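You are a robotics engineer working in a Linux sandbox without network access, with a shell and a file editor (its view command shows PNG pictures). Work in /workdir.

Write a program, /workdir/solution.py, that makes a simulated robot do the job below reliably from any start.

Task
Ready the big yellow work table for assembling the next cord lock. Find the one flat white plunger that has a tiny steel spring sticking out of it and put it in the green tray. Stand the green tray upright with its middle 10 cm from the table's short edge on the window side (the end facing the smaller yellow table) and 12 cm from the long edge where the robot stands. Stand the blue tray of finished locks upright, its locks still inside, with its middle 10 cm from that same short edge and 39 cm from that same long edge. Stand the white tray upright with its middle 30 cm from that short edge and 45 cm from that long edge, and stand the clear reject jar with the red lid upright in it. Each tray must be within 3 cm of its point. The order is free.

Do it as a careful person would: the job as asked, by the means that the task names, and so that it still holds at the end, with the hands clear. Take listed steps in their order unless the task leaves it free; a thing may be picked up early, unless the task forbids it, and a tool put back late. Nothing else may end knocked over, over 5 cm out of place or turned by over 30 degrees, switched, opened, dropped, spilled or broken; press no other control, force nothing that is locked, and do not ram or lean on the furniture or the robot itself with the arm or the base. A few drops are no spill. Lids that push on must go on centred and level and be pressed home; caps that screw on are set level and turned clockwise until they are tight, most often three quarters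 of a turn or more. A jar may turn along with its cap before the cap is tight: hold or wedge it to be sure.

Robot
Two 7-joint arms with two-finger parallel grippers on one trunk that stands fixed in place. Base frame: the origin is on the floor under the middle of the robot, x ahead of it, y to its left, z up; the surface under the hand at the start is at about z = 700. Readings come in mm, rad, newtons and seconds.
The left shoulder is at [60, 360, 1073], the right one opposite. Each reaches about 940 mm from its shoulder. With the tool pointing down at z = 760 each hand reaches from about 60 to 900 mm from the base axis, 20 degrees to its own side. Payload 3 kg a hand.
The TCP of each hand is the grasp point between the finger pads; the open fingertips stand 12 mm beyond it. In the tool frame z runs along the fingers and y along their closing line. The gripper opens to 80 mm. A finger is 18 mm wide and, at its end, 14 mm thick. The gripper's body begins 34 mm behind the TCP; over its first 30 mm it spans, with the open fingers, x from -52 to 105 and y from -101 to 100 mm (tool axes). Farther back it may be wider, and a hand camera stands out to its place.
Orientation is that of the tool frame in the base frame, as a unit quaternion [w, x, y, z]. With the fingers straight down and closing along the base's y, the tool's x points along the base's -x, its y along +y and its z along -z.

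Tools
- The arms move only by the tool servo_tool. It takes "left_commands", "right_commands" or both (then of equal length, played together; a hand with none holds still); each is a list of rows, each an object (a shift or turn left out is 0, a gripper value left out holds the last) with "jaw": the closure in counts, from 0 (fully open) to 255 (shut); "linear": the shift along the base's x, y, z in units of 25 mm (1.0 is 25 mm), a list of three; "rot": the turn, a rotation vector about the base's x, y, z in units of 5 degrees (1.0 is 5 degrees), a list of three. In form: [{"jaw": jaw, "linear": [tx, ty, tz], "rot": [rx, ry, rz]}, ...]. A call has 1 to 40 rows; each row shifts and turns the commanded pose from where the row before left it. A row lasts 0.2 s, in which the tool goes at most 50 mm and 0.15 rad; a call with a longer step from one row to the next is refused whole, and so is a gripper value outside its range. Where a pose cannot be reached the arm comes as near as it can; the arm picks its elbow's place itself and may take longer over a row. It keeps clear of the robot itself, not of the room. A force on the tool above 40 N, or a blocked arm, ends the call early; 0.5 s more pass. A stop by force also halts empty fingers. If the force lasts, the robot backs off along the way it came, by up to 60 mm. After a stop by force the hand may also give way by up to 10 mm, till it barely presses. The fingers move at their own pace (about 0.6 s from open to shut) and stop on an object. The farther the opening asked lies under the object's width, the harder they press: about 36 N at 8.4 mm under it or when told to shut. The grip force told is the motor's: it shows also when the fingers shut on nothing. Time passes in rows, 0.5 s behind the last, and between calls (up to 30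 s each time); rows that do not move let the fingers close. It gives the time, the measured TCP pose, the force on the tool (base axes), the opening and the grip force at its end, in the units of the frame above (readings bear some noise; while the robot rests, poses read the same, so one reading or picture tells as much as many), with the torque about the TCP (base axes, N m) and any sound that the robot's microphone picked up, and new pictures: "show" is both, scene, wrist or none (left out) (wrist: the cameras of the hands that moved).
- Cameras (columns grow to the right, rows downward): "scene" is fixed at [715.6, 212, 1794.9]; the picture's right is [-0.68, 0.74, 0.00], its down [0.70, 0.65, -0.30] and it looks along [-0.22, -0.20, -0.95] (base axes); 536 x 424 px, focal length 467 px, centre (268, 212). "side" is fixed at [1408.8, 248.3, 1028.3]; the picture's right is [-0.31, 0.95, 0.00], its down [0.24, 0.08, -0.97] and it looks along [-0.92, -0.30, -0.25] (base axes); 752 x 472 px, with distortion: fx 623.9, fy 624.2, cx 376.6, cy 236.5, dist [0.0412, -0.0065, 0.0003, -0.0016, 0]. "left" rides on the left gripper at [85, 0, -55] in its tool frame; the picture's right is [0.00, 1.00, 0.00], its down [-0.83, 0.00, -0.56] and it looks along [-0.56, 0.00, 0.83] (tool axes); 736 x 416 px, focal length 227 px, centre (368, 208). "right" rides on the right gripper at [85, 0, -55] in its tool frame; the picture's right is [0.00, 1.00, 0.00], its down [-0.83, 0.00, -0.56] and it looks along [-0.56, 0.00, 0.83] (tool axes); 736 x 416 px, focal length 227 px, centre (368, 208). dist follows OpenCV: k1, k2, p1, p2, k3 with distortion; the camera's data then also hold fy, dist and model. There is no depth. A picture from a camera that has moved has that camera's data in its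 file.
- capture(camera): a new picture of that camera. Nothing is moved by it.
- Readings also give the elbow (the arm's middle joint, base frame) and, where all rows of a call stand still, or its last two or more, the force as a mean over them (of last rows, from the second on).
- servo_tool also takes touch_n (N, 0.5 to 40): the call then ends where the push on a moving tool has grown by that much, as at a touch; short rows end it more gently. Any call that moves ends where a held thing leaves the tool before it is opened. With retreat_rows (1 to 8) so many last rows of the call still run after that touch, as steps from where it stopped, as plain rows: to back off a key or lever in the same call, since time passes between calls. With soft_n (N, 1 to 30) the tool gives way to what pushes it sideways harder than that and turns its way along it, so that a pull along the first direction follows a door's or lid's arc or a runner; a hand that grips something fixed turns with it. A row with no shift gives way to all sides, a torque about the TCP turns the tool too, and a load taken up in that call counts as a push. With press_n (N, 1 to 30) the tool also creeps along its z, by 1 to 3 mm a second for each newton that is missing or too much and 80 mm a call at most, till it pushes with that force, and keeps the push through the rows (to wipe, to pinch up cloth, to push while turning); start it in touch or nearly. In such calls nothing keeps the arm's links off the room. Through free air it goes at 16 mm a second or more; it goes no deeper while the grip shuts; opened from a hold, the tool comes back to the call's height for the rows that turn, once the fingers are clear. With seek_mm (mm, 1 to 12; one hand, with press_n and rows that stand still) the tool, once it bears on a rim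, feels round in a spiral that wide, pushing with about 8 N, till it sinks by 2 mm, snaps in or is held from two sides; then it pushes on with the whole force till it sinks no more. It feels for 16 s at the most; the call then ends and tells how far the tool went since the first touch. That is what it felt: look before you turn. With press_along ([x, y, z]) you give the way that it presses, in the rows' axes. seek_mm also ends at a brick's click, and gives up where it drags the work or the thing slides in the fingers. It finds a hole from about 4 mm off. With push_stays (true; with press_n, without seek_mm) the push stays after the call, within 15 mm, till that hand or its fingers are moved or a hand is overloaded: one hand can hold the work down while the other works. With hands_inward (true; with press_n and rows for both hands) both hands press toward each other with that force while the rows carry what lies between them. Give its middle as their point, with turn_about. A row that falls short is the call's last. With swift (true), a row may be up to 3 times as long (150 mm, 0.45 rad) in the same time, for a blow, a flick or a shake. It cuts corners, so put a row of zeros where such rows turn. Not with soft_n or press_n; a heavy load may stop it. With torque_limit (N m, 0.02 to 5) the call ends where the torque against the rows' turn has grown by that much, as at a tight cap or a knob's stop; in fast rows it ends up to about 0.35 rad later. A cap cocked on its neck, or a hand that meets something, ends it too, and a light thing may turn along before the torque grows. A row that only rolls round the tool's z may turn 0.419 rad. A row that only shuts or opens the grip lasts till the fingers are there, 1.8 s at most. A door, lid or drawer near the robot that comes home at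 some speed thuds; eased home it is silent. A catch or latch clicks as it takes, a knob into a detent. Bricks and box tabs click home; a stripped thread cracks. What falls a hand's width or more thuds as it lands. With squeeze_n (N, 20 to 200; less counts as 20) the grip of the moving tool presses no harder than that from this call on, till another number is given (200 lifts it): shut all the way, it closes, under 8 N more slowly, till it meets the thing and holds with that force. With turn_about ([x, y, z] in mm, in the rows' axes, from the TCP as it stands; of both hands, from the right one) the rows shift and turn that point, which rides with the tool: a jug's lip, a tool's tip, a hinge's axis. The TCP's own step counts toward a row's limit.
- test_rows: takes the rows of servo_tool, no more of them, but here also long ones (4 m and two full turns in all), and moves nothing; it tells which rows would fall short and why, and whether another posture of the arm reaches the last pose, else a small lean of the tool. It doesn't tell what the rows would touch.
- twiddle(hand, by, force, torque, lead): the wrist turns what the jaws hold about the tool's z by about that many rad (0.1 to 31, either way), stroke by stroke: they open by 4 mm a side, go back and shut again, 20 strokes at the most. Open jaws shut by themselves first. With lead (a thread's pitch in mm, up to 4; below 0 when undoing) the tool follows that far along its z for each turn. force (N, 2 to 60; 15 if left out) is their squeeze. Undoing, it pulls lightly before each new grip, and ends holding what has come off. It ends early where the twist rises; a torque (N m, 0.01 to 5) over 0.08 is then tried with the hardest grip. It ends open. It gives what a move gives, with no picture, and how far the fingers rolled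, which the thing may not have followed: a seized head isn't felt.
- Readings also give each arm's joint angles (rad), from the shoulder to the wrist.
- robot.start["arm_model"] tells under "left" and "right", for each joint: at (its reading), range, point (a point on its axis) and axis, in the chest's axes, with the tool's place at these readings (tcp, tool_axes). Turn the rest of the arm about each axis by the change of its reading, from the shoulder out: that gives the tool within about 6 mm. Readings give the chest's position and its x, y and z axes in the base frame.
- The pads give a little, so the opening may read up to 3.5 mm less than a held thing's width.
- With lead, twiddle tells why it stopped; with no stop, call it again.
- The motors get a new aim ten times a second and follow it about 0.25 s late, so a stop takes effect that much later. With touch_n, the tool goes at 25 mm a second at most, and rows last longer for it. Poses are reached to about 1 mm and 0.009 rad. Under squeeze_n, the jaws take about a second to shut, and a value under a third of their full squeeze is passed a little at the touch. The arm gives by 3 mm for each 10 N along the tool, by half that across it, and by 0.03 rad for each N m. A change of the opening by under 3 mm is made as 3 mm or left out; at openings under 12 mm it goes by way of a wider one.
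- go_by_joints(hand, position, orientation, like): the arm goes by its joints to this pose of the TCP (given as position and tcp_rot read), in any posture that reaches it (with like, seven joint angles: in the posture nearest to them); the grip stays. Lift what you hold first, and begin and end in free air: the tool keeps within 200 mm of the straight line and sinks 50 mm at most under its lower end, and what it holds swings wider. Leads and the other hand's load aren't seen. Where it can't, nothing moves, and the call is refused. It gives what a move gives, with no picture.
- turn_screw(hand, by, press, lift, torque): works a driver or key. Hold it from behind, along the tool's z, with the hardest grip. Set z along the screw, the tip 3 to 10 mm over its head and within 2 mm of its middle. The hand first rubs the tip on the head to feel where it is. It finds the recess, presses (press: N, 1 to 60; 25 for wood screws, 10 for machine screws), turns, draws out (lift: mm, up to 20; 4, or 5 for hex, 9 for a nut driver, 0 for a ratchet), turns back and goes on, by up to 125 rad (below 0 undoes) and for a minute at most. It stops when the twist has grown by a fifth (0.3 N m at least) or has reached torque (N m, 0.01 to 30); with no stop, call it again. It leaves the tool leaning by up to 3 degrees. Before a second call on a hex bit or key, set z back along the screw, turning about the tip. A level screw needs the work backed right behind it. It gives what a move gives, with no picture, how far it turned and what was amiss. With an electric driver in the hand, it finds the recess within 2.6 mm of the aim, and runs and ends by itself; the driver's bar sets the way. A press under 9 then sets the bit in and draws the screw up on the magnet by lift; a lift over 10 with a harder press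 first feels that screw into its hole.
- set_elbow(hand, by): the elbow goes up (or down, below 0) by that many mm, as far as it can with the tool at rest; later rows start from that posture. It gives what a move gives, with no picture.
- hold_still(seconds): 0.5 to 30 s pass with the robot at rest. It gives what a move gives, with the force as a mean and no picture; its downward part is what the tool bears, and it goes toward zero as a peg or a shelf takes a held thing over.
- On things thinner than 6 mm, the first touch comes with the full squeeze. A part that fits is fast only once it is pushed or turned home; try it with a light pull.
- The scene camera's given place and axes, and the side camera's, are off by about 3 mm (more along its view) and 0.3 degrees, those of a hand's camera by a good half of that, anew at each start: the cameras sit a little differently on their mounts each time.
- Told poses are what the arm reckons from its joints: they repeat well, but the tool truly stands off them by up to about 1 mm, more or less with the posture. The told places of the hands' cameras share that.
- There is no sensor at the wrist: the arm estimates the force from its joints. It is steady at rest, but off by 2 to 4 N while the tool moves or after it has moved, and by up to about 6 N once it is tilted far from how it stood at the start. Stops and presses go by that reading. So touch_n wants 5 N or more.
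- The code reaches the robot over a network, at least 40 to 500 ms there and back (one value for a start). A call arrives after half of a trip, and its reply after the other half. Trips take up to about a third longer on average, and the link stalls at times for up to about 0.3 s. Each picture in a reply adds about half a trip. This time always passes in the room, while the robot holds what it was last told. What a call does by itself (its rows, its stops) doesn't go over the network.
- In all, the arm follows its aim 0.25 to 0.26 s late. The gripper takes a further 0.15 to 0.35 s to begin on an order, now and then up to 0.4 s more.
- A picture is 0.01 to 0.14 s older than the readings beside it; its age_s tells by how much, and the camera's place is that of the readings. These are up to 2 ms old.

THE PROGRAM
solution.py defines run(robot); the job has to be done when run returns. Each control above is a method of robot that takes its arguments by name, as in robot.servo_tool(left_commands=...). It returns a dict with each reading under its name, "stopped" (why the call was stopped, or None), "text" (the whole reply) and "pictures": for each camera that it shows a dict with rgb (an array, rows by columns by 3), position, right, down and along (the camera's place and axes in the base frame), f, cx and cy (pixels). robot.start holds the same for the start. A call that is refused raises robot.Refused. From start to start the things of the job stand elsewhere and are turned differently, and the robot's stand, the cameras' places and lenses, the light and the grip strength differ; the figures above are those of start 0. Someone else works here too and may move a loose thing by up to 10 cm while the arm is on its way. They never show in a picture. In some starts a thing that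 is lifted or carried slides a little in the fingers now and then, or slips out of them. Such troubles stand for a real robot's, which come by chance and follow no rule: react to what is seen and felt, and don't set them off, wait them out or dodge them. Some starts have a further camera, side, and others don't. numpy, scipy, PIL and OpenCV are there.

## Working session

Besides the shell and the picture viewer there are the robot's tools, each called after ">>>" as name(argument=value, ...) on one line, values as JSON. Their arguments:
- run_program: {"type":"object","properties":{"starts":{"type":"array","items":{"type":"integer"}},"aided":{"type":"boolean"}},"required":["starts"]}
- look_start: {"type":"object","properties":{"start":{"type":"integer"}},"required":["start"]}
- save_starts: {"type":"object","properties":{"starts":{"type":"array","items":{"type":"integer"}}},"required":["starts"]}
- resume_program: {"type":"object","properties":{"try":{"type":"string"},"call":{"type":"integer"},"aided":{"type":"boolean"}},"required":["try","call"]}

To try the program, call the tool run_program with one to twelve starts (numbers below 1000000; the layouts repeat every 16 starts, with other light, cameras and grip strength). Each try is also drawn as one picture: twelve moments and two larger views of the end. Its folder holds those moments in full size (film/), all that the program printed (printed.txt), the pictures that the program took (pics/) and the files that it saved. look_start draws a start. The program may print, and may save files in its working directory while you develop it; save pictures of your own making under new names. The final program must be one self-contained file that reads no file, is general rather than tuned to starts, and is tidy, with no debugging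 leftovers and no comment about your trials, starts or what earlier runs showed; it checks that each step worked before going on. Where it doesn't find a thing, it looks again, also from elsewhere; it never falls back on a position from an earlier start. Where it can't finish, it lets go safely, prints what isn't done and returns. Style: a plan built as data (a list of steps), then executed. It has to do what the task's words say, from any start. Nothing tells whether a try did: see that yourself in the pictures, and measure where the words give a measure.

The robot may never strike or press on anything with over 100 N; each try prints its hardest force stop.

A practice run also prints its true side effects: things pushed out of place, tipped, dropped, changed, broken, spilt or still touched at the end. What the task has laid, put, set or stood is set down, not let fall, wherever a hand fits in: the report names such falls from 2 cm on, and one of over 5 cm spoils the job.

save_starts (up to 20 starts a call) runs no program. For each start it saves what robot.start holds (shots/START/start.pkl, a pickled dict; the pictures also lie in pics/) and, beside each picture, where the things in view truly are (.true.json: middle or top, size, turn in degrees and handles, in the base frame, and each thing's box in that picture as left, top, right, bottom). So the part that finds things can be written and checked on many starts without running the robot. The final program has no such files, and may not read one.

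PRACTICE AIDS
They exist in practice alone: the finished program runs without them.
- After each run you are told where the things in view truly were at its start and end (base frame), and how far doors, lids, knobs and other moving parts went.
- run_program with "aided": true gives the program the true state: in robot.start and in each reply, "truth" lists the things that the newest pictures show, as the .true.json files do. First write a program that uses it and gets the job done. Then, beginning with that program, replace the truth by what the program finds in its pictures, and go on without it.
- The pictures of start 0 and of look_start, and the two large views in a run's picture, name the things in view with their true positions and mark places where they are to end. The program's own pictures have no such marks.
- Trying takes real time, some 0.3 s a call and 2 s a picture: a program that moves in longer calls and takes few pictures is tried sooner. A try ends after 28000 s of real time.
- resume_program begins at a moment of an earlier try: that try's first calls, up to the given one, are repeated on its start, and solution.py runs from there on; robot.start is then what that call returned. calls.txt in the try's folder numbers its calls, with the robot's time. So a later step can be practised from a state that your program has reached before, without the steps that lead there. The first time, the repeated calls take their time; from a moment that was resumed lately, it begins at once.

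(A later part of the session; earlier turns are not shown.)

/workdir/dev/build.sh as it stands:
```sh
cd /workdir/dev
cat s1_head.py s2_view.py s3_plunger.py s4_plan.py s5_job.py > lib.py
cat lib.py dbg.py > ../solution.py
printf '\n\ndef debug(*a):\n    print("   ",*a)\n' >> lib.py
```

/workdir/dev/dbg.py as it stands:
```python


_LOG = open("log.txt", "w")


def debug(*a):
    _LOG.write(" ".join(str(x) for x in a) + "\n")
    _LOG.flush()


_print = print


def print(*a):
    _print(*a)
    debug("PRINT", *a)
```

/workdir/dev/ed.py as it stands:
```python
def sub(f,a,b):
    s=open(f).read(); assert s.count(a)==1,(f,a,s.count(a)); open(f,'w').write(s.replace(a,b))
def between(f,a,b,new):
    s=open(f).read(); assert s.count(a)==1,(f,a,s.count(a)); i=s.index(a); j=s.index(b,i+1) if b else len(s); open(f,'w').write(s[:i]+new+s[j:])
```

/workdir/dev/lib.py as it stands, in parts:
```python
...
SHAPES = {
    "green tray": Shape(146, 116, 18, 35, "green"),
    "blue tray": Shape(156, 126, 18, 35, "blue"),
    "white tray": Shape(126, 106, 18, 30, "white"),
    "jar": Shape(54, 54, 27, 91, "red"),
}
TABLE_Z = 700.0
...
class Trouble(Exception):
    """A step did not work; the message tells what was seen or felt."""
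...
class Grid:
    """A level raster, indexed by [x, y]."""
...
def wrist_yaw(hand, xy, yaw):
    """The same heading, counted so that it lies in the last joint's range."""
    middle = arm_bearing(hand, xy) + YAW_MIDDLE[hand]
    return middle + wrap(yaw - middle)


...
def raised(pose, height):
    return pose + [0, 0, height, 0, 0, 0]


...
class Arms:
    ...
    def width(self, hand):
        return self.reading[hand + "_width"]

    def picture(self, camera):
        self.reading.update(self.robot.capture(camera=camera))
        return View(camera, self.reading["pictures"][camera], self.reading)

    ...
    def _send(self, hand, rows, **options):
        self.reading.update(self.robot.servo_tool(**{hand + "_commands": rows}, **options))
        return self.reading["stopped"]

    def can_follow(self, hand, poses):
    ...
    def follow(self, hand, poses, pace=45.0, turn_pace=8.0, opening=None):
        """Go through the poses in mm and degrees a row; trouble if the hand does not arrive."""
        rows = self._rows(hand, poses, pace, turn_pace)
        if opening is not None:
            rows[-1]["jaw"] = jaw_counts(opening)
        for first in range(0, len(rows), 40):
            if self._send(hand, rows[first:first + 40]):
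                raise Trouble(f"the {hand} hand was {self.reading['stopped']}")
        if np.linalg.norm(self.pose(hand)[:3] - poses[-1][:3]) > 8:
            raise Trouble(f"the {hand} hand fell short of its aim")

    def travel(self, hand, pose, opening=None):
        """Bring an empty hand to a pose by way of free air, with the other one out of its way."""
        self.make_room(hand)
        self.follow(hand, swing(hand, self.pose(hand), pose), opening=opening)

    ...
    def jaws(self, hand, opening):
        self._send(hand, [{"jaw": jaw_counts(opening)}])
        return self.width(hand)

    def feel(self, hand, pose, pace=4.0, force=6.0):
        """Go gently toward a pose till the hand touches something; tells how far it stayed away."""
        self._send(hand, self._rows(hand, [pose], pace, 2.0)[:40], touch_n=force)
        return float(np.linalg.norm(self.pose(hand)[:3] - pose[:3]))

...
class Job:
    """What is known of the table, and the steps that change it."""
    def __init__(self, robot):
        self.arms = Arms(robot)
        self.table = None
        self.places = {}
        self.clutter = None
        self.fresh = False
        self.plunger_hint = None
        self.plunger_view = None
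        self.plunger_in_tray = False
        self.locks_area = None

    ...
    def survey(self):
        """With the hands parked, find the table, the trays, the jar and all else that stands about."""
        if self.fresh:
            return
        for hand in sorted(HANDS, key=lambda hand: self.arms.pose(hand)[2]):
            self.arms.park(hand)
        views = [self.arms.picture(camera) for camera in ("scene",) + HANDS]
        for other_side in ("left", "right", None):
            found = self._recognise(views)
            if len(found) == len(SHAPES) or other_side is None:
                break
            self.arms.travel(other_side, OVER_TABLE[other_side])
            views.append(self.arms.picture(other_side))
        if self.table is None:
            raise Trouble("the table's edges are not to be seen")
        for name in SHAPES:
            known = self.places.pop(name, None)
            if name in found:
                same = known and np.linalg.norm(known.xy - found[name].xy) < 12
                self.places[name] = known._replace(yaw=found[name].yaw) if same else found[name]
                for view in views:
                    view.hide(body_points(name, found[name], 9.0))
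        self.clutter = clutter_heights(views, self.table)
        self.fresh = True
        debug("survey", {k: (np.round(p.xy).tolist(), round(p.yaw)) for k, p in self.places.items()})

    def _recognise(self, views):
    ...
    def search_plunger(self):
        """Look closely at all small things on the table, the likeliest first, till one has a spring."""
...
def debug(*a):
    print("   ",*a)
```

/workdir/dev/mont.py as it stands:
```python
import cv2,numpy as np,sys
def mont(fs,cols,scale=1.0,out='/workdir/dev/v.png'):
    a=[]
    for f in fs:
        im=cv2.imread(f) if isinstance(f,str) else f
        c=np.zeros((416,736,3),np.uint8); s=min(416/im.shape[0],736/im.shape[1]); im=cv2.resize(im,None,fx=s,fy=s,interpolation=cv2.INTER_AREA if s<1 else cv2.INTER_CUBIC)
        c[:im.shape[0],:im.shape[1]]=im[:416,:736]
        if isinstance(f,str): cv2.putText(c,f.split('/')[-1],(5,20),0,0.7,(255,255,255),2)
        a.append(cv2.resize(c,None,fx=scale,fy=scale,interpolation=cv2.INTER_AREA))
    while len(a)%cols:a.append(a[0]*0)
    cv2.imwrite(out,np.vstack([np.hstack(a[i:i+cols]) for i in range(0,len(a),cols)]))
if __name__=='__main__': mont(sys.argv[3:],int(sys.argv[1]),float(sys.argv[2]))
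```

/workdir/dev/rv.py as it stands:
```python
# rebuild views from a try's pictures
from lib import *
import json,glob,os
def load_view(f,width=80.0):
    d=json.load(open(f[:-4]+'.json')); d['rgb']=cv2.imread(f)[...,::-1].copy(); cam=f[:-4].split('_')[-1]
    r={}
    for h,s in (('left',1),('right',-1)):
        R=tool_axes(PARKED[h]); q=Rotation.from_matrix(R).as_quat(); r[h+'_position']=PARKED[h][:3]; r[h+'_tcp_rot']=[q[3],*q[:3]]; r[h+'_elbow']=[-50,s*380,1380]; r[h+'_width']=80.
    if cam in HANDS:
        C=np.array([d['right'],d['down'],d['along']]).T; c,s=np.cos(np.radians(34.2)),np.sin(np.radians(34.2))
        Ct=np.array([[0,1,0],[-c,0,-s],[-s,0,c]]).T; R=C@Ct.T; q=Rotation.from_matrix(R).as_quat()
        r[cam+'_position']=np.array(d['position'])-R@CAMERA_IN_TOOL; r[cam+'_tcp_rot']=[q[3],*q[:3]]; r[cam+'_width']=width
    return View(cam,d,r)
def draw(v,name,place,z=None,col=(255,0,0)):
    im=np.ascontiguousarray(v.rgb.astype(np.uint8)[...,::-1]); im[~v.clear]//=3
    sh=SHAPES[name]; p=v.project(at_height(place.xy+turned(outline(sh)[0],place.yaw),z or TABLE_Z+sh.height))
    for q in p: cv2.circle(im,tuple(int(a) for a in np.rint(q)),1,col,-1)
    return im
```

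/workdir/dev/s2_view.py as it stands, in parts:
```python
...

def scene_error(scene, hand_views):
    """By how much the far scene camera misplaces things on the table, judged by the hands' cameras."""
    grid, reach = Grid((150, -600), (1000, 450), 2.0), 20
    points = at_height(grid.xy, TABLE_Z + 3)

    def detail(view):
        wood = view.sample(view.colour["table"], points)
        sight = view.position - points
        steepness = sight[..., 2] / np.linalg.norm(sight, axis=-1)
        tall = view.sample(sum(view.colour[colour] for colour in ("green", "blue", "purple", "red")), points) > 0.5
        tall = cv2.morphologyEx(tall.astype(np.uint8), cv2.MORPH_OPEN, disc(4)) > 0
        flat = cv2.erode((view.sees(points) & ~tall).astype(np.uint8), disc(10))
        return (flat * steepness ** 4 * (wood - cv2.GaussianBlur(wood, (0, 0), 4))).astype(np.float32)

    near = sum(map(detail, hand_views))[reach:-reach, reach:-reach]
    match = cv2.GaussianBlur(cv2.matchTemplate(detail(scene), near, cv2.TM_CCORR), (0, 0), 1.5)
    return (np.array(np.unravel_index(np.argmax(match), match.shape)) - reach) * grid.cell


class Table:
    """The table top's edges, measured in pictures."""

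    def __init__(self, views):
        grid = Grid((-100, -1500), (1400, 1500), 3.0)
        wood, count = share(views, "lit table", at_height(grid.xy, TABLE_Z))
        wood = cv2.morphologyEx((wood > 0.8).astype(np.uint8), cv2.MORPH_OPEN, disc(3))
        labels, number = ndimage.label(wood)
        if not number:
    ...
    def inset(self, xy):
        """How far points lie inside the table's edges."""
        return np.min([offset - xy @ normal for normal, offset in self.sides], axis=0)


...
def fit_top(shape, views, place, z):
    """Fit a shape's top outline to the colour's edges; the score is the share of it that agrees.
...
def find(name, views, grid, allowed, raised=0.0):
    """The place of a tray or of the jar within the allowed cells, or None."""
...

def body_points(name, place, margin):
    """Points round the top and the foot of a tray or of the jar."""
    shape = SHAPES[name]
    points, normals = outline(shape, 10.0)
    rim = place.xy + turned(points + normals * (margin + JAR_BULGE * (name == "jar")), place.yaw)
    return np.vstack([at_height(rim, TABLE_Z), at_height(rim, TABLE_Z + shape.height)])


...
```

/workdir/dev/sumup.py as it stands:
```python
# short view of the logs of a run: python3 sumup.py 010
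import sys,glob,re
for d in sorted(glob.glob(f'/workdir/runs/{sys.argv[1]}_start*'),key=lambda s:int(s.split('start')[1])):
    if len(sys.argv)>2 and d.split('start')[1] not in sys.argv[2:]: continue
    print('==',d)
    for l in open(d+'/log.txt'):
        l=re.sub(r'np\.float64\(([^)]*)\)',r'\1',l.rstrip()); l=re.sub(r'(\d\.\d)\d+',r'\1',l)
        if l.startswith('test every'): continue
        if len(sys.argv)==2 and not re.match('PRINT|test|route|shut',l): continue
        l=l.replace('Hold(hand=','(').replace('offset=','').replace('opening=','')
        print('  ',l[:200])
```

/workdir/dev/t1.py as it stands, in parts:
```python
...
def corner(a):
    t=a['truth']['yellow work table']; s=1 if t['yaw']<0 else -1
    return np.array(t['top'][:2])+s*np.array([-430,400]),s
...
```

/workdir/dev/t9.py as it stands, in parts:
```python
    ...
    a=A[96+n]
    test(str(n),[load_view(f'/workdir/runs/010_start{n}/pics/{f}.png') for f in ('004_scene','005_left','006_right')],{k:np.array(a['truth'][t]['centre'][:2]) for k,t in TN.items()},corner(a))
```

View /workdir/dev/v.png

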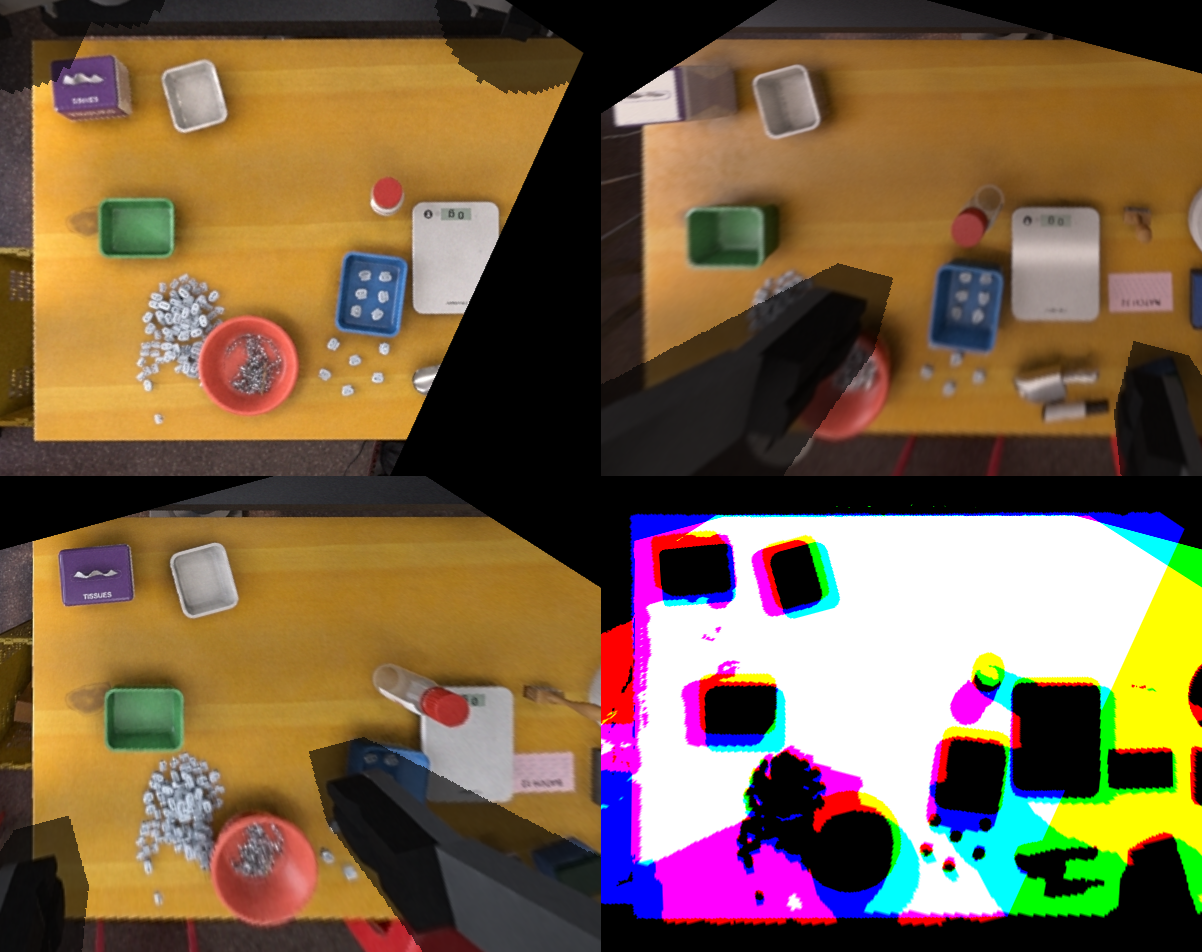

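```bash
cd /workdir/dev && cat > t11.py <<'EOF'
from rv import *; from t1 import A,V,TN,corner
def test(tag,vs,truth,cor):
    g=Grid((150,-800),(1150,800),3.); out=tag; T=Table(vs); D=[];W=[];E=[]
    for name,xy in truth.items():
        p=find(name,vs,g,T.inset(g.xy)>0); sh=SHAPES[name]; z=TABLE_Z+sh.height
        s=fit_top(sh,vs[:1],p,z); h=fit_top(sh,vs[1:],p,z)
        out+=f' | {name[0]} s{(s.xy-xy).round()} {s.score:.1f} h{(h.xy-xy).round()} {h.score:.1f}'
        if min(s.score,h.score)>0.6: D.append(s.xy-h.xy)
        E.append(s.xy-xy)
    print(out.replace('.','').replace('  ',' '),'=> resid',(np.mean(E,0)-np.median(D,0)).round() if D else None,len(D),flush=True)
for n,a in A.items():
    test(str(n),[V(d) for d in sorted([d for d in a['D'] if d['tag']=='park'],key=lambda d:d['cam']!='scene')],{k:np.array(a['truth'][t]['centre'][:2]) for k,t in TN.items()},corner(a))
for n in (0,3,4,5,6,7,9):
    a=A[96+n]
    test(str(n),[load_view(f'/workdir/runs/010_start{n}/pics/{f}.png') for f in ('004_scene','005_left','006_right')],{k:np.array(a['truth'][t]['centre'][:2]) for k,t in TN.items()},corner(a))
EOF
python3 t11.py | sed 's/|.*=>//' | tr '\n' ';'
```

```text
96  resid [-2. -0.] 4;97  resid [-4.  1.] 3;98  resid [2. 0.] 4;99  resid [-0. -1.] 4;100  resid [-1. -2.] 4;101  resid [-2. -2.] 4;102  resid [4. 0.] 3;103  resid [-3. -1.] 4;104  resid [-2.  3.] 3;105  resid [-3. -0.] 4;106  resid [-2. -0.] 4;107  resid [-2. -2.] 4;108  resid [-2.  2.] 4;109  resid [-1. -2.] 4;110  resid [-3. -1.] 4;111  resid [1. 1.] 4;0  resid [ 1. -1.] 4;3  resid [-1. -1.] 2;4  resid [-2.  1.] 4;5  resid [ 1. -2.] 4;6  resid [-2. -0.] 4;7  resid [2. 1.] 4;9  resid [-6. -1.] 4;
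```

```bash
cd /workdir/dev && python3 - <<'EOF'
from ed import *
between('s2_view.py','def scene_error(','class Table:','')
sub('s2_view.py','''def body_points(name''','''def scene_error(scene, hand_views, places):
    """By how much the far scene camera misplaces things, judged by the hands' cameras."""
    errors = []
    for name, place in places.items():
        shape = SHAPES[name]
        far, near = (fit_top(shape, views, place, TABLE_Z + shape.height) for views in ([scene], hand_views))
        if min(far.score, near.score) > 0.6:
            errors.append(far.xy - near.xy)
    return np.median(errors, axis=0) if errors else np.zeros(2)


def body_points(name''')
sub('s5_job.py','''        for other_side in ("left", "right", None):
''','''        if self.scene_error is None:
            self.scene_error = scene_error(views[0], views[1:], self._recognise(views))
            self.table = None
        views[0].position[:2] -= self.scene_error
        for other_side in ("left", "right", None):
''')
sub('s5_job.py','''        self.table = None
        self.places = {}''','''        self.table = None
        self.scene_error = None
        self.places = {}''')
sub('s5_job.py','''        return self.reading["stopped"]
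''','''        debug("  send", hand, len(rows), options, "->", np.round(self.pose(hand), 1).tolist(), self.width(hand), self.reading[hand + "_contact_force"], self.reading["stopped"], odd(self.reading))
        return self.reading["stopped"]
''')
sub('s5_job.py','''            raise Trouble(f"the {hand} hand fell short of its aim")''','''            debug("short", np.round(poses[-1], 1).tolist(), self.reading["text"])
            raise Trouble(f"the {hand} hand fell short of its aim")''')
EOF
cat >> dbg.py <<'EOF'


def odd(reading):
    known = ("time", "left_", "right_", "chest")
    return " / ".join(l for l in reading["text"].split("\n") if l and not l.startswith(known))[:300]
EOF
sed -i "s/^printf.*/printf '\\\\n\\\\ndef debug(*a):\\\\n    print(\"   \",*a)\\\\ndef odd(r): return \"\"\\\\n' >> lib.py/" build.sh; sh build.sh; tail -5 lib.py
cat > e4.py <<'EOF'


def run(robot):
    job = Job(robot); arms = job.arms; job.survey()
    PL = 'cord lock plunger with a spring on it'
    def truth(hand):
        arms.picture(hand)
        t = [t for t in arms.reading['truth'] if t['name'] == PL] if isinstance(arms.reading['truth'], list) else [t for t in arms.reading['truth']['things'] if t['name'] == PL]
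        return t[0] if t else None
    job.search_plunger(); hand = 'left'
    for back in (1.3, 0.2, 1.3, 0.2):
        t = truth(hand)
        xy = np.array(t['centre'][:2]); yaw = min((wrist_yaw(hand, xy, t['yaw'] + s) for s in (90, -90)), key=lambda y: abs(y + 45))
        pose = np.array([*xy, 713, yaw, 0, 0.])
        arms.travel(hand, raised(pose, 50), 30.0); arms.follow(hand, [raised(pose, 12)], 8.0)
        arms.feel(hand, raised(pose, -6)); arms.follow(hand, [raised(arms.pose(hand), back)]); arms.jaws(hand, 0.0)
        debug("EXP back", back, arms.pose(hand)[2], arms.width(hand), arms.reading[hand + '_finger_force'])
        a = np.array([260, 60, 725, yaw, 0, 0.]); b = np.array([290, 160, 725, yaw, 0, 0.])
        try:
            arms.follow(hand, [raised(arms.pose(hand), 12)], 8.0)
            for k in range(12):
                t = truth(hand); p = arms.pose(hand)
                debug("EXP", arms.reading['time'], np.round(np.array(t['centre']) - p[:3], 1), t['yaw'], t.get('tilt'), arms.width(hand))
                arms.follow(hand, [(a, b)[k % 2]], 18.0)
            arms.feel(hand, raised(arms.pose(hand), -18))
        except Trouble as e:
            debug("EXP", arms.reading['time'], e, arms.reading['text'][-300:])
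        arms.jaws(hand, 30.0); arms.follow(hand, [raised(arms.pose(hand), 60)])
        debug("EXP lies", truth(hand))
EOF
cat ../solution.py e4.py > ../s.tmp && mv ../s.tmp ../solution.py
```

```text
def debug(*a):
    print("   ",*a)
def odd(r): return ""
```

>>> run_program(starts=[7,1], aided=true)

```text
start 7: the program ran to its end; ended at 115 s after 108 calls; force stops 2, the hardest at 40 N; side effects: none; picture: runs/011_start7/film.png
truly, at the start (base frame, mm): cord lock plunger with a spring on it middle [244.0, 15.0, 702.0], turned -50.0 degrees; pass tray top [735.0, 258.0, 704.0], turned -90.0 degrees; green parts tray middle [735.0, 258.0, 717.0], turned -90.0 degrees; assembly spot top [310.0, 150.0, 700.0], turned -90.0 degrees; blue parts tray middle [514.0, -277.0, 717.0], turned -178.0 degrees; yellow work table top [650.0, -70.0, 700.0], turned -90.0 degrees; white parts tray middle [671.0, -112.0, 715.0], turned 144.0 degrees; reject jar middle [723.0, -304.0, 744.0], turned 146.0 degrees; reject tray top [671.0, -112.0, 704.0], turned 144.0 degrees; cord lock button middle [508.0, -259.0, 708.0], slid to -0.0 (shut 0.0, open 3.0); cord lock button middle [476.0, -249.0, 708.0], slid to -0.0 (shut 0.0, open 3.0); finished cord lock middle [514.0, -257.0, 708.0], turned 109.0 degrees; finished cord lock middle [477.0, -255.0, 708.0], turned 4.0 degrees; cord lock button middle [546.0, -261.0, 708.0], slid to -0.0 (shut 0.0, open 3.0); cord lock button middle [480.0, -293.0, 708.0], slid to -0.0 (shut 0.0, open 3.0); finished cord lock middle [552.0, -259.0, 708.0], turned 108.0 degrees
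truly, at the end (base frame, mm): cord lock plunger with a spring on it middle [291.0, 160.0, 702.0], turned -50.0 degrees; pass tray top [735.0, 258.0, 704.0], turned -90.0 degrees; green parts tray middle [735.0, 258.0, 717.0], turned -90.0 degrees; assembly spot top [310.0, 150.0, 700.0], turned -90.0 degrees; blue parts tray middle [514.0, -277.0, 717.0], turned -178.0 degrees; yellow work table top [650.0, -70.0, 700.0], turned -90.0 degrees; white parts tray middle [671.0, -112.0, 715.0], turned 144.0 degrees; reject jar middle [723.0, -304.0, 744.0], turned 146.0 degrees; reject tray top [671.0, -112.0, 704.0], turned 144.0 degrees; coil spring middle [286.0, 155.0, 702.0], turned -50.0 degrees; cord lock housing middle [328.0, 104.0, 704.0], turned 12.0 degrees; cord lock plunger middle [346.0, 118.0, 702.0], turned -49.0 degrees; cord lock plunger middle [357.0, 107.0, 702.0], turned -151.0 degrees; cord lock plunger middle [374.0, 118.0, 702.0], turned -36.0 degrees; cord lock plunger middle [362.0, 92.0, 702.0], turned -166.0 degrees; cord lock plunger middle [394.0, 112.0, 702.0], turned 94.0 degrees
truly, parts that move: cord lock button slides from 0 (shut) to 3 (open) mm: -0 at the start, -0 to -0 on the way, -0 at the end

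start 1: the program ran to its end; ended at 210 s after 148 calls; force stops 2, the hardest at 40 N; side effects: none; picture: runs/011_start1/film.png
truly, at the start (base frame, mm): cord lock plunger with a spring on it middle [247.0, 16.0, 702.0], turned 39.0 degrees; pass tray top [655.0, 142.0, 704.0], turned -90.0 degrees; green parts tray middle [655.0, 142.0, 717.0], turned -90.0 degrees; assembly spot top [310.0, 150.0, 700.0], turned -90.0 degrees; blue parts tray middle [578.0, -145.0, 717.0], turned -73.0 degrees; yellow work table top [650.0, -70.0, 700.0], turned -90.0 degrees; white parts tray middle [814.0, -103.0, 715.0], turned 131.0 degrees; reject jar middle [640.0, -323.0, 744.0], turned -56.0 degrees; reject tray top [814.0, -103.0, 704.0], turned 131.0 degrees; jar lid middle [640.0, -323.0, 784.0], turned -56.0 degrees; cord lock button middle [560.0, -189.0, 708.0], slid to -0.0 (shut 0.0, open 3.0); finished cord lock middle [566.0, -187.0, 708.0], turned 108.0 degrees; cord lock button middle [562.0, -155.0, 708.0], slid to -0.0 (shut 0.0, open 3.0); finished cord lock middle [559.0, -150.0, 708.0], turned -146.0 degrees; cord lock button middle [602.0, -174.0, 708.0], slid to -0.0 (shut 0.0, open 3.0); finished cord lock middle [607.0, -177.0, 708.0], turned 61.0 degrees
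truly, at the end (base frame, mm): cord lock plunger with a spring on it middle [290.0, 160.0, 702.0], turned 39.0 degrees; pass tray top [655.0, 142.0, 704.0], turned -90.0 degrees; green parts tray middle [655.0, 142.0, 717.0], turned -90.0 degrees; assembly spot top [310.0, 150.0, 700.0], turned -90.0 degrees; blue parts tray middle [578.0, -145.0, 717.0], turned -73.0 degrees; yellow work table top [650.0, -70.0, 700.0], turned -90.0 degrees; white parts tray middle [814.0, -103.0, 715.0], turned 131.0 degrees; reject jar middle [640.0, -323.0, 744.0], turned -56.0 degrees; reject tray top [814.0, -103.0, 704.0], turned 131.0 degrees; coil spring middle [294.0, 154.0, 702.0], turned 39.0 degrees; cord lock housing middle [328.0, 104.0, 704.0], turned 12.0 degrees; cord lock plunger middle [346.0, 118.0, 702.0], turned -49.0 degrees; cord lock plunger middle [357.0, 107.0, 702.0], turned -151.0 degrees; cord lock plunger middle [374.0, 118.0, 702.0], turned -36.0 degrees; cord lock plunger middle [362.0, 92.0, 702.0], turned -166.0 degrees; cord lock plunger middle [394.0, 112.0, 702.0], turned 94.0 degrees
truly, parts that move: cord lock button slides from 0 (shut) to 3 (open) mm: -0 at the start, -0 to -0 on the way, -0 at the end
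```

```bash
cd /workdir && sh dev/build.sh; for n in 7 1; do grep EXP runs/011_start$n/log.txt | cut -c1-170; echo; done
```

```text
EXP back 1.3 713.2 16.8 20.7
EXP 25.4 [  0.   -0.7 -11.6] -50.0 0 16.8
EXP 26.7 [ -0.5   0.  -12. ] -50.0 0 16.8
EXP 28.6 [  0.6   0.2 -11.1] -50.0 0 16.8
EXP 29.7 the left hand was stopped in row 3 (left hand): the held thing left the tool; the commanded pose is now the measured one 8, -384.1, 1322.1]
EXP lies {'name': 'cord lock plunger with a spring on it', 'centre': [282.0, 139.0, 702.0], 'size': [18.0, 14.0, 4.0], 'yaw': -51.0, 'tilt': 0, 'foot_top_z': [700.0, 703.
EXP back 0.2 712.3 16.8 21.4
EXP 41.1 [  0.   0. -11.] -51.0 0 16.8
EXP 42.8 [  0.6  -0.6 -10.3] -51.0 1 16.8
EXP 44.2 the left hand was stopped in row 5 (left hand): the held thing left the tool; the commanded pose is now the measured one  allow a turn about the tool's z of: [6.
EXP lies {'name': 'cord lock plunger with a spring on it', 'centre': [270.0, 97.0, 703.0], 'size': [18.0, 14.0, 4.0], 'yaw': -50.0, 'tilt': 11, 'foot_top_z': [700.0, 706.
EXP back 1.3 713.1 16.8 20.8
EXP 55.7 [  1.3   0.1 -10.1] -50.0 11 16.8
EXP 57.0 [  1.    0.4 -10.8] -50.0 11 16.8
EXP 58.9 [  0.9   1.2 -10.9] -50.0 11 16.8
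EXP 60.8 [  0.6   0.7 -10.1] -50.0 11 16.8
EXP 62.7 [  0.5   0.8 -10.1] -50.0 11 16.8
EXP 64.6 [ 0.9  0.2 -9.8] -50.0 11 16.8
EXP 66.5 [  1.3   1.2 -10.6] -50.0 11 16.8
EXP 68.4 [  0.8   0.4 -10.1] -50.0 10 16.8
EXP 70.3 [  0.5   1.1 -11.8] -50.0 11 16.8
EXP 72.2 [  1.    0.8 -11.8] -50.0 12 16.8
EXP 74.2 [  0.8   0.6 -12. ] -50.0 12 16.8
EXP 76.1 [  0.7   0.3 -11.7] -50.0 12 16.8
EXP lies {'name': 'cord lock plunger with a spring on it', 'centre': [291.0, 159.0, 702.0], 'size': [18.0, 14.0, 4.0], 'yaw': -50.0, 'tilt': 0, 'foot_top_z': [700.0, 703.
EXP back 0.2 712.2 16.8 20.8
EXP 88.6 [  0.5  -0.2 -10.5] -50.0 0 16.8
EXP 90.5 [  0.   -0.1 -10.4] -50.0 0 16.8
EXP 92.3 [  0.   -0.2 -10.6] -50.0 0 16.8
EXP 94.2 [  0.    0.3 -10.8] -50.0 0 16.8
EXP 96.1 [  0.3  -0.4 -10.4] -50.0 0 16.8
EXP 98.0 [  0.3  -0.7 -10. ] -50.0 0 16.8
EXP 100.1 [  0.2   0.1 -10.7] -50.0 0 16.8
EXP 102.0 [  0.2  -0.2 -10.1] -50.0 0 16.8
EXP 103.8 [ -0.2  -0.6 -10.2] -50.0 0 16.8
EXP 105.7 [  0.   -0.4 -10.5] -50.0 0 16.8
EXP 107.6 [  0.2   0.1 -10.8] -50.0 0 16.8
EXP 109.6 [  0.3  -0.3 -10.8] -50.0 0 16.8
EXP lies {'name': 'cord lock plunger with a spring on it', 'centre': [291.0, 160.0, 702.0], 'size': [18.0, 14.0, 4.0], 'yaw': -50.0, 'tilt': 0, 'foot_top_z': [700.0, 703.

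EXP back 1.3 713.6 16.8 29.0
EXP 29.7 [ -0.8   0.3 -11.8] 39.0 0 16.8
EXP 31.8 [ -0.3   0.8 -11.9] 39.0 0 16.8
EXP 34.5 [ -1.1   0.1 -11.9] 39.0 0 16.8
EXP 37.2 [ -0.7   1.1 -11.9] 39.0 0 16.8
EXP 39.9 [  0.5   1.1 -12. ] 39.0 0 16.8
EXP 42.6 [ -0.5   1.  -11.6] 39.0 0 16.8
EXP 45.3 [  0.1   0.4 -11.3] 39.0 0 16.8
EXP 48.0 [ -0.8   1.5 -12.2] 39.0 0 16.8
EXP 50.8 [ -0.2   0.  -11.4] 39.0 0 16.8
EXP 53.5 [  0.2   1.8 -11.8] 39.0 0 16.8
EXP 56.2 [ -0.6   0.3 -12.1] 39.0 0 16.8
EXP 58.9 [ -0.6   1.  -11.3] 39.0 0 16.8
EXP lies {'name': 'cord lock plunger with a spring on it', 'centre': [290.0, 161.0, 702.0], 'size': [18.0, 14.0, 4.0], 'yaw': 39.0, 'tilt': 0, 'foot_top_z': [700.0, 703.0
EXP back 0.2 712.7 16.8 28.9
EXP 76.3 [  0.7  -0.9 -10.5] 39.0 0 16.8
EXP 79.0 [  0.4  -0.4 -10.6] 39.0 0 16.8
EXP 81.8 [  0.8  -0.2 -10.3] 39.0 1 16.8
EXP 84.5 [  0.9   0.3 -11.1] 39.0 0 16.8
EXP 87.2 [  0.3  -0.4 -10.9] 39.0 0 16.8
EXP 89.9 [ -0.2   0.3 -10.8] 39.0 0 16.8
EXP 92.6 [  0.7  -0.1 -10.3] 39.0 0 16.8
EXP 95.3 [  0.5  -0.5 -11.3] 39.0 1 16.8
EXP 98.0 [  0.9   0.4 -10.5] 39.0 0 16.8
EXP 100.7 [  0.1   0.4 -11. ] 38.0 0 16.8
EXP 103.4 [  0.6  -0.1 -10.7] 39.0 0 16.8
EXP 106.1 [ -0.3   0.3 -11.2] 39.0 0 16.8
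EXP lies {'name': 'cord lock plunger with a spring on it', 'centre': [290.0, 160.0, 702.0], 'size': [18.0, 14.0, 4.0], 'yaw': 39.0, 'tilt': 0, 'foot_top_z': [700.0, 703.0
EXP back 1.3 713.6 16.8 28.6
EXP 123.8 [  0.1   0.1 -11.5] 39.0 0 16.8
EXP 126.6 [ -0.7   0.  -12.3] 39.0 0 16.8
EXP 129.4 [ -0.4   0.5 -11.4] 39.0 1 16.8
EXP 132.0 [ -0.4   0.2 -12.1] 39.0 0 16.8
EXP 134.8 [ -0.3   0.4 -12.1] 39.0 0 16.8
EXP 137.5 [ -1.    0.5 -12.2] 39.0 0 16.8
EXP 140.3 [  0.4   0.  -11.4] 39.0 0 16.8
EXP 143.2 [  0.    0.7 -11.5] 39.0 1 16.8
EXP 145.9 [ -0.1   0.3 -11.2] 39.0 0 16.8
EXP 148.6 [  0.1   0.2 -11.5] 39.0 0 16.8
EXP 151.3 [  0.    0.5 -11.7] 39.0 1 16.8
EXP 154.0 [  0.1   0.  -12.2] 39.0 0 16.8
EXP lies {'name': 'cord lock plunger with a spring on it', 'centre': [290.0, 161.0, 702.0], 'size': [18.0, 14.0, 4.0], 'yaw': 39.0, 'tilt': 0, 'foot_top_z': [700.0, 703.0
EXP back 0.2 712.6 16.8 29.0
EXP 171.8 [ -0.3   0.5 -10.9] 39.0 0 16.8
EXP 174.5 [ -0.1   0.  -10.5] 39.0 0 16.8
EXP 177.3 [ -0.2   0.2 -10.4] 39.0 1 16.8
EXP 180.0 [ -0.4   0.4 -10.8] 39.0 0 16.8
EXP 182.8 [  0.5   0.4 -10.8] 39.0 0 16.8
EXP 185.5 [  0.   -0.2 -10.6] 39.0 0 16.8
EXP 188.2 [  0.3   0.3 -11.2] 39.0 0 16.8
EXP 190.9 [ -0.1   0.3 -10.6] 39.0 0 16.8
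EXP 193.7 [  0.1   0.9 -10.4] 39.0 0 16.8
EXP 196.4 [ -0.7   0.7 -11.8] 39.0 0 16.8
EXP 199.1 [  0.1   0.1 -11. ] 39.0 0 16.8
EXP 201.8 [ -0.2   0.4 -10.4] 39.0 0 16.8
EXP lies {'name': 'cord lock plunger with a spring on it', 'centre': [290.0, 160.0, 702.0], 'size': [18.0, 14.0, 4.0], 'yaw': 39.0, 'tilt': 0, 'foot_top_z': [700.0, 703.0
```

```bash
cd /workdir
grep -n "send" runs/011_start1/log.txt | sed -n 5,11p | cut -c1-420; grep -n -B3 -A1 "passed its limit" runs/011_start1/log.txt | cut -c1-330 | head -12; grep "left the tool" runs/011_start7/log.txt | head -2 | cut -c1-700
```

```text
8:  send left 5 {} -> [247.0, 16.1, 724.1, -50.9, 0.0, 0.0] 29.9 [0.5, 0.5, -0.1] None left joints allow a turn about the tool's z of: [4.712, -2.793]
9:  send left 5 {'touch_n': 6.0} -> [246.4, 15.4, 712.6, -50.9, 0.0, 0.0] 29.9 [1.1, 1.4, 1.2] stopped in row 5 (left hand): the force on the tool changed by as much as was asked; the commanded pose now lies on the row's line, as far along as the tool got left joints allow a turn about the tool's z of: [4.887, -2.793] / stopped in row 5 (left hand): the force on the tool changed by as much as was asked; the commanded
10:  send left 1 {} -> [247.6, 15.4, 713.7, -50.8, 0.0, 0.1] 29.9 [0.1, 1.2, 0.0] None left joints allow a turn about the tool's z of: [4.887, -2.793]
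11:  send left 1 {} -> [247.4, 15.4, 713.6, -50.9, 0.2, 0.1] 16.8 [0.2, 1.1, -0.1] None left joints allow a turn about the tool's z of: [4.887, -2.793]
13:  send left 2 {} -> [246.8, 15.7, 725.8, -50.9, 0.2, 0.1] 16.8 [0.5, 0.7, -1.8] None left joints allow a turn about the tool's z of: [4.712, -2.793]
15:  send left 3 {} -> [260.3, 60.2, 724.9, -50.9, 0.2, 0.1] 16.8 [-0.2, -1.0, -1.8] None left joints allow a turn about the tool's z of: [4.712, -2.967]
17:  send left 6 {} -> [290.1, 159.9, 724.9, -51.1, -0.4, -0.1] 16.8 [0.4, -0.6, -0.7] None left joints allow a turn about the tool's z of: [4.887, -5.061]
41-EXP lies {'name': 'cord lock plunger with a spring on it', 'centre': [290.0, 161.0, 702.0], 'size': [18.0, 14.0, 4.0], 'yaw': 39.0, 'tilt': 0, 'foot_top_z': [700.0, 703.0]}
42-  send left 1 {} -> [289.7, 161.4, 763.0, -50.9, -0.3, -0.0] 29.8 [1.6, 0.0, 0.4] None left joints allow a turn about the tool's z of: [4.538, -3.142]
43-  send left 5 {} -> [290.5, 161.0, 725.0, -50.9, 0.1, -0.0] 29.8 [0.4, -1.9, 0.0] None left joints allow a turn about the tool's z of: [4.887, -3.665]
44:  send left 5 {'touch_n': 6.0} -> [289.6, 161.2, 712.6, -50.9, 0.1, -0.0] 29.8 [0.4, -0.5, -0.5] stopped in row 5 (left hand): the force on the tool passed its limit at 40 N (the readings are from after the stop); the commanded pose is now the measured one left joints allow a turn about the tool's z of: [4.712, -3.491] / stop
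45-  send left 1 {} -> [289.7, 161.2, 712.7, -50.9, 0.1, -0.0] 29.8 [0.3, -0.5, -0.5] None left joints allow a turn about the tool's z of: [4.712, -3.491] / stops so far: 1, the hardest at 40 N
--
111-EXP lies {'name': 'cord lock plunger with a spring on it', 'centre': [290.0, 161.0, 702.0], 'size': [18.0, 14.0, 4.0], 'yaw': 39.0, 'tilt': 0, 'foot_top_z': [700.0, 703.0]}
112-  send left 1 {} -> [290.2, 161.5, 762.7, -50.9, -0.2, -0.1] 29.8 [0.6, 0.1, 1.2] None left joints allow a turn about the tool's z of: [4.538, -3.142] / stops so far: 1, the hardest at 40 N
113-  send left 5 {} -> [290.3, 160.8, 725.1, -50.9, 0.3, 0.0] 29.8 [0.3, 0.2, 0.8] None left joints allow a turn about the tool's z of: [4.887, -3.665] / stops so far: 1, the hardest at 40 N
114:  send left 5 {'touch_n': 6.0} -> [290.0, 160.6, 712.5, -50.9, 0.1, -0.2] 29.8 [1.6, 0.5, 1.7] stopped in row 5 (left hand): the force on the tool passed its limit at 40 N (the readings are from after the stop); the commanded pose is now the measured one left joints allow a turn about the tool's z of: [4.712, -3.491] / stops
115-  send left 1 {} -> [289.9, 160.8, 712.5, -50.9, 0.2, -0.1] 29.8 [0.4, 0.7, -0.1] None left joints allow a turn about the tool's z of: [4.712, -3.491] / stops so far: 2, the hardest at 40 N
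  send left 6 {} -> [276.8, 114.3, 724.8, 39.7, -0.0, 0.1] 0.0 [-0.4, -0.1, 1.5] stopped in row 3 (left hand): the held thing left the tool; the commanded pose is now the measured one left joints allow a turn about the tool's z of: [6.283, -1.571] / stopped in row 3 (left hand): the held thing left the tool; the commanded pose is now the measured one
EXP 29.7 the left hand was stopped in row 3 (left hand): the held thing left the tool; the commanded pose is now the measured one 8, -384.1, 1322.1]
```

```bash
cd /workdir && python3 dev/sumup.py 010 3 | grep -A6 -m1 "shut to 0" | cut -c1-150; python3 dev/sumup.py 010 6 | grep -B4 -A5 -m1 "shut to 0"| cut -c1-150;  python3 dev/sumup.py 010 5 | tail -32 | head -22 | cut -c1-150; python3 dev/sumup.py 010 9 | grep "route" | cut -c1-150
```

```text
   PRINT white tray: the fingers shut to 0.0 mm, so they do not hold the white tray
   survey {'green tray': ([445.0, 242.0], 89), 'blue tray': ([721.0, 241.0], 92), 'white tray': ([904.0, -279.0], 82), 'jar': ([785.0, -165.0], 0)}
   route white tray ('right', (0, 47.4), z=724.0, lean=(0, -10.0), 28.0) 82 cost 1394 lift 12 to [725.  38. 736.  90.  10.  -0.] True
   refind white tray [ 900.9 -286.2] 81.9 0.9
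   shut 3.0
   set down 4.5 3.0
   refind white tray [772.9  39.5] 89.8 1.0
   survey {'green tray': ([727.0, -17.0], 90), 'blue tray': ([575.0, -305.0], 118), 'white tray': ([891.0, -300.0], 126), 'jar': ([629.0, -134.0], 0)}
   route green tray ('left', (0, -52.4), z=729.0, lean=(0, 10.0), 28.0) -90 cost 748 lift 12 to [342. 183. 741.  -0.   0.  10.] True
   refind green tray [727.9 -24.5] 89.7 0.9
   shut 0.0
   PRINT green tray: the fingers shut to 0.0 mm, so they do not hold the green tray
   survey {'green tray': ([771.0, -100.0], 90), 'blue tray': ([575.0, -305.0], 118), 'white tray': ([891.0, -300.0], 126), 'jar': ([629.0, -134.0], 0)
   route green tray ('right', (0, 67.4), z=729.0, lean=(0, -10.0), 28.0) 180 cost 981 lift 12 to [275. 235. 741.  90.  10.  -0.] True
   refind green tray [ 775.1 -112.1] 89.1 0.9
   shut 2.9
   set down 17.8 1.7
   refind white tray [691.5 105.3] -21.2 1.0
   PRINT jar: the right hand was stopped in row 15 (right hand): the force on the tool passed its limit at 42 N (the readings are from after the stop)
   survey {'green tray': ([326.0, 234.0], 91), 'blue tray': ([596.0, 235.0], 95), 'white tray': ([675.0, 109.0], 160), 'jar': ([610.0, -92.0], 0)}
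   route jar ('left', (0, 0), z=763.0, lean=(0, 0), 80.0) -30 cost 1468 lift 40 to [675. 109. 803. -20.   0.   0.] True
   refind jar [622.7 -97.2] 0.0 1.0
   shut 62.4
   set down 6.5 62.4
   PRINT jar: the white tray is not where it was seen
   survey {'green tray': ([326.0, 234.0], 91), 'blue tray': ([596.0, 235.0], 95), 'white tray': ([675.0, 109.0], 160), 'jar': ([610.0, -93.0], 0)}
   route jar ('left', (0, 0), z=763.0, lean=(0, 0), 80.0) -30 cost 1468 lift 40 to [675. 109. 803. -20.   0.   0.] True
   refind jar [622.4 -98.2] 0.0 1.0
   shut 62.4
   set down 4.7 62.4
   PRINT jar: the white tray is not where it was seen
   survey {'green tray': ([326.0, 234.0], 91), 'blue tray': ([596.0, 235.0], 95), 'white tray': ([675.0, 109.0], 160), 'jar': ([609.0, -95.0], 0)}
   route jar ('left', (0, 0), z=763.0, lean=(0, 0), 80.0) -30 cost 1468 lift 40 to [675. 109. 803. -20.   0.   0.] True
   refind jar [622.  -99.1] 0.0 1.0
   shut 62.4
   set down 4.4 61.4
   PRINT jar: the white tray is not where it was seen
   survey {'green tray': ([326.0, 234.0], 91), 'blue tray': ([596.0, 235.0], 95), 'white tray': ([675.0, 109.0], 160), 'jar': ([609.0, -95.0], 0)}
   route jar ('left', (0, 0), z=763.0, lean=(0, 0), 80.0) -30 cost 1468 lift 40 to [675. 109. 803. -20.   0.   0.] True
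   route plunger ('left', (-1.0, 0), z=713.0, lean=(0, 0), 30) -103 cost 2079 lift 45 to [629. 260. 758.   0.   0.   0.] True
   route green tray ('left', (0, 52.4), z=729.0, lean=(0, -10.0), 28.0) -90 cost 321 lift 12 to [397. 235. 741. -90. -10.   0.] True
   route blue tray ('right', (0, -57.4), z=729.0, lean=(0, 10.0), 28.0) -5 cost 4388 lift 40 to [614. 176. 741.  -0.   0.  10.] True
   route white tray ('right', (0, 57.4), z=724.0, lean=(0, -10.0), 28.0) 26 cost 585 lift 12 to [616.  34. 736.  90.  10.  -0.] True
   route jar ('right', (0, 0), z=763.0, lean=(0, 0), 80.0) 0 cost 1429 lift 40 to [671.  35. 803.  -0.   0.   0.] True
```

```bash
cd /workdir && python3 dev/sumup.py 010 5 | grep -A200 -m1 "route white" | head -48 | cut -c1-135 | sed "s/'green tray.*'white/w/" | grep -v "^   area\|test"; ls runs/010_start5/pics/*.png | tail -62 | head -24 | xargs -n1 basename | tr '\n' ' '
```

```text
   route white tray ('right', (0, -47.4), z=724.0, lean=(0, 10.0), 28.0) 20 cost 402 lift 12 to [670. -17. 736.   0.  -0.  10.] True
   refind white tray [ 738.9 -291.5] 19.6 1.0
   shut 2.9
   set down 5.0 2.9
   refind white tray [669.   31.5] -0.3 1.0
   survey {w tray': ([653.0, 36.0], 0), 'jar': ([566.0, -13
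   route white tray ('left', (0, 47.4), z=724.0, lean=(0, -10.0), 28.0) 0 cost 31 lift 12 to [670.  78. 736.   0.   0. -10.] True
   refind white tray [668.6  31.1] -0.5 1.0
   shut 2.9
   set down 7.3 2.6
   refind white tray [674.3  28.2] 0.0 1.0
   survey {w tray': ([659.0, 34.0], 0), 'jar': ([566.0, -13
   route white tray ('left', (0, 47.4), z=724.0, lean=(0, -10.0), 28.0) 0 cost 16 lift 12 to [670.  78. 736.   0.   0. -10.] True
   refind white tray [674.1  29.2] -0.2 1.0
   shut 2.9
   set down 5.0 2.9
   refind white tray [673.8  28.7] -0.4 1.0
   survey {w tray': ([658.0, 34.0], 0), 'jar': ([566.0, -13
   route white tray ('left', (0, 47.4), z=724.0, lean=(0, -10.0), 28.0) 0 cost 15 lift 12 to [670.  78. 736.   0.   0. -10.] True
   refind white tray [673.2  29.7] -0.6 1.0
   shut 2.9
   set down 5.7 2.9
   refind white tray [673.7  28.8] -0.2 1.0
   survey {w tray': ([658.0, 35.0], 0), 'jar': ([566.0, -13
   route white tray ('left', (0, 47.4), z=724.0, lean=(0, -10.0), 28.0) 0 cost 15 lift 12 to [670.  78. 736.   0.   0. -10.] True
   refind white tray [672.9  29.7] -0.3 1.0
   shut 2.9
   set down 6.2 2.9
   refind white tray [674.8  27.9] 0.0 1.0
   survey {w tray': ([659.0, 34.0], 0), 'jar': ([566.0, -13
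   route white tray ('left', (0, 47.4), z=724.0, lean=(0, -10.0), 28.0) 0 cost 16 lift 12 to [670.  78. 736.   0.   0. -10.] True
   refind white tray [674.3  29.2] -0.0 1.0
   shut 2.9
   set down 6.2 2.9
   refind white tray [674.7  28.5] 0.1 1.0
   survey {w tray': ([659.0, 34.0], 1), 'jar': ([566.0, -13
   route jar ('right', (0, 0), z=763.0, lean=(0, 0), 80.0) 15 cost 1451 lift 40 to [659.  34. 803.   1.   0.   0.] True
   refind jar [ 582.1 -136. ] 0.0 1.0
   shut 62.4
   set down 5.6 62.1
   PRINT jar: the white tray is not where it was seen
   survey {w tray': ([659.0, 34.0], 1), 'jar': ([568.0, -13
417_left.png 418_right.png 421_right.png 433_right.png 435_scene.png 436_left.png 437_right.png 440_left.png 452_left.png 454_scene.png 455_left.png 456_right.png 459_left.png 471_left.png 473_scene.png 474_left.png 475_right.png 478_left.png 490_left.png 492_scene.png 493_left.png 494_right.png 497_left.png 509_left.png 
```

```bash
cd /workdir && python3 dev/sumup.py 010 5 | grep -A200 -m1 "route jar" | sed -n 7,14p | cut -c1-135 | sed "s/'green tray.*'white/w/"; ls runs/010_start5/pics/*.png | xargs -n1 basename | tail -40 | tr '\n' ' '; f=($(ls runs/010_start5/pics/*.png | tail -35)); python3 dev/mont.py 3 0.6 ${f[@]:0:15}
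```

```text
   route jar ('right', (0, 0), z=763.0, lean=(0, 0), 80.0) 15 cost 1445 lift 40 to [659.  34. 803.   1.   0.   0.] True
   refind jar [ 583.5 -134.9] 0.0 1.0
   shut 62.1
   refind white tray [691.5 105.3] -21.2 1.0
   PRINT jar: the right hand was stopped in row 15 (right hand): the force on the tool passed its limit at 42 N (the readings are from 
   survey {w tray': ([675.0, 109.0], 160), 'jar': ([610.0, 
   route jar ('left', (0, 0), z=763.0, lean=(0, 0), 80.0) -30 cost 1468 lift 40 to [675. 109. 803. -20.   0.   0.] True
   refind jar [622.7 -97.2] 0.0 1.0
497_left.png 509_left.png 511_scene.png 512_left.png 513_right.png 516_left.png 528_left.png 530_scene.png 531_left.png 532_right.png 535_right.png 542_right.png 548_scene.png 549_left.png 550_right.png 553_right.png 560_right.png 565_scene.png 566_left.png 567_right.png 570_left.png 577_left.png 583_scene.png 584_left.png 585_right.png 588_left.png 595_left.png 601_scene.png 602_left.png 603_right.png 606_left.png 613_left.png 619_scene.png 620_left.png 621_right.png 624_left.png 631_left.png 637_scene.png 638_left.png 639_right.png 
```

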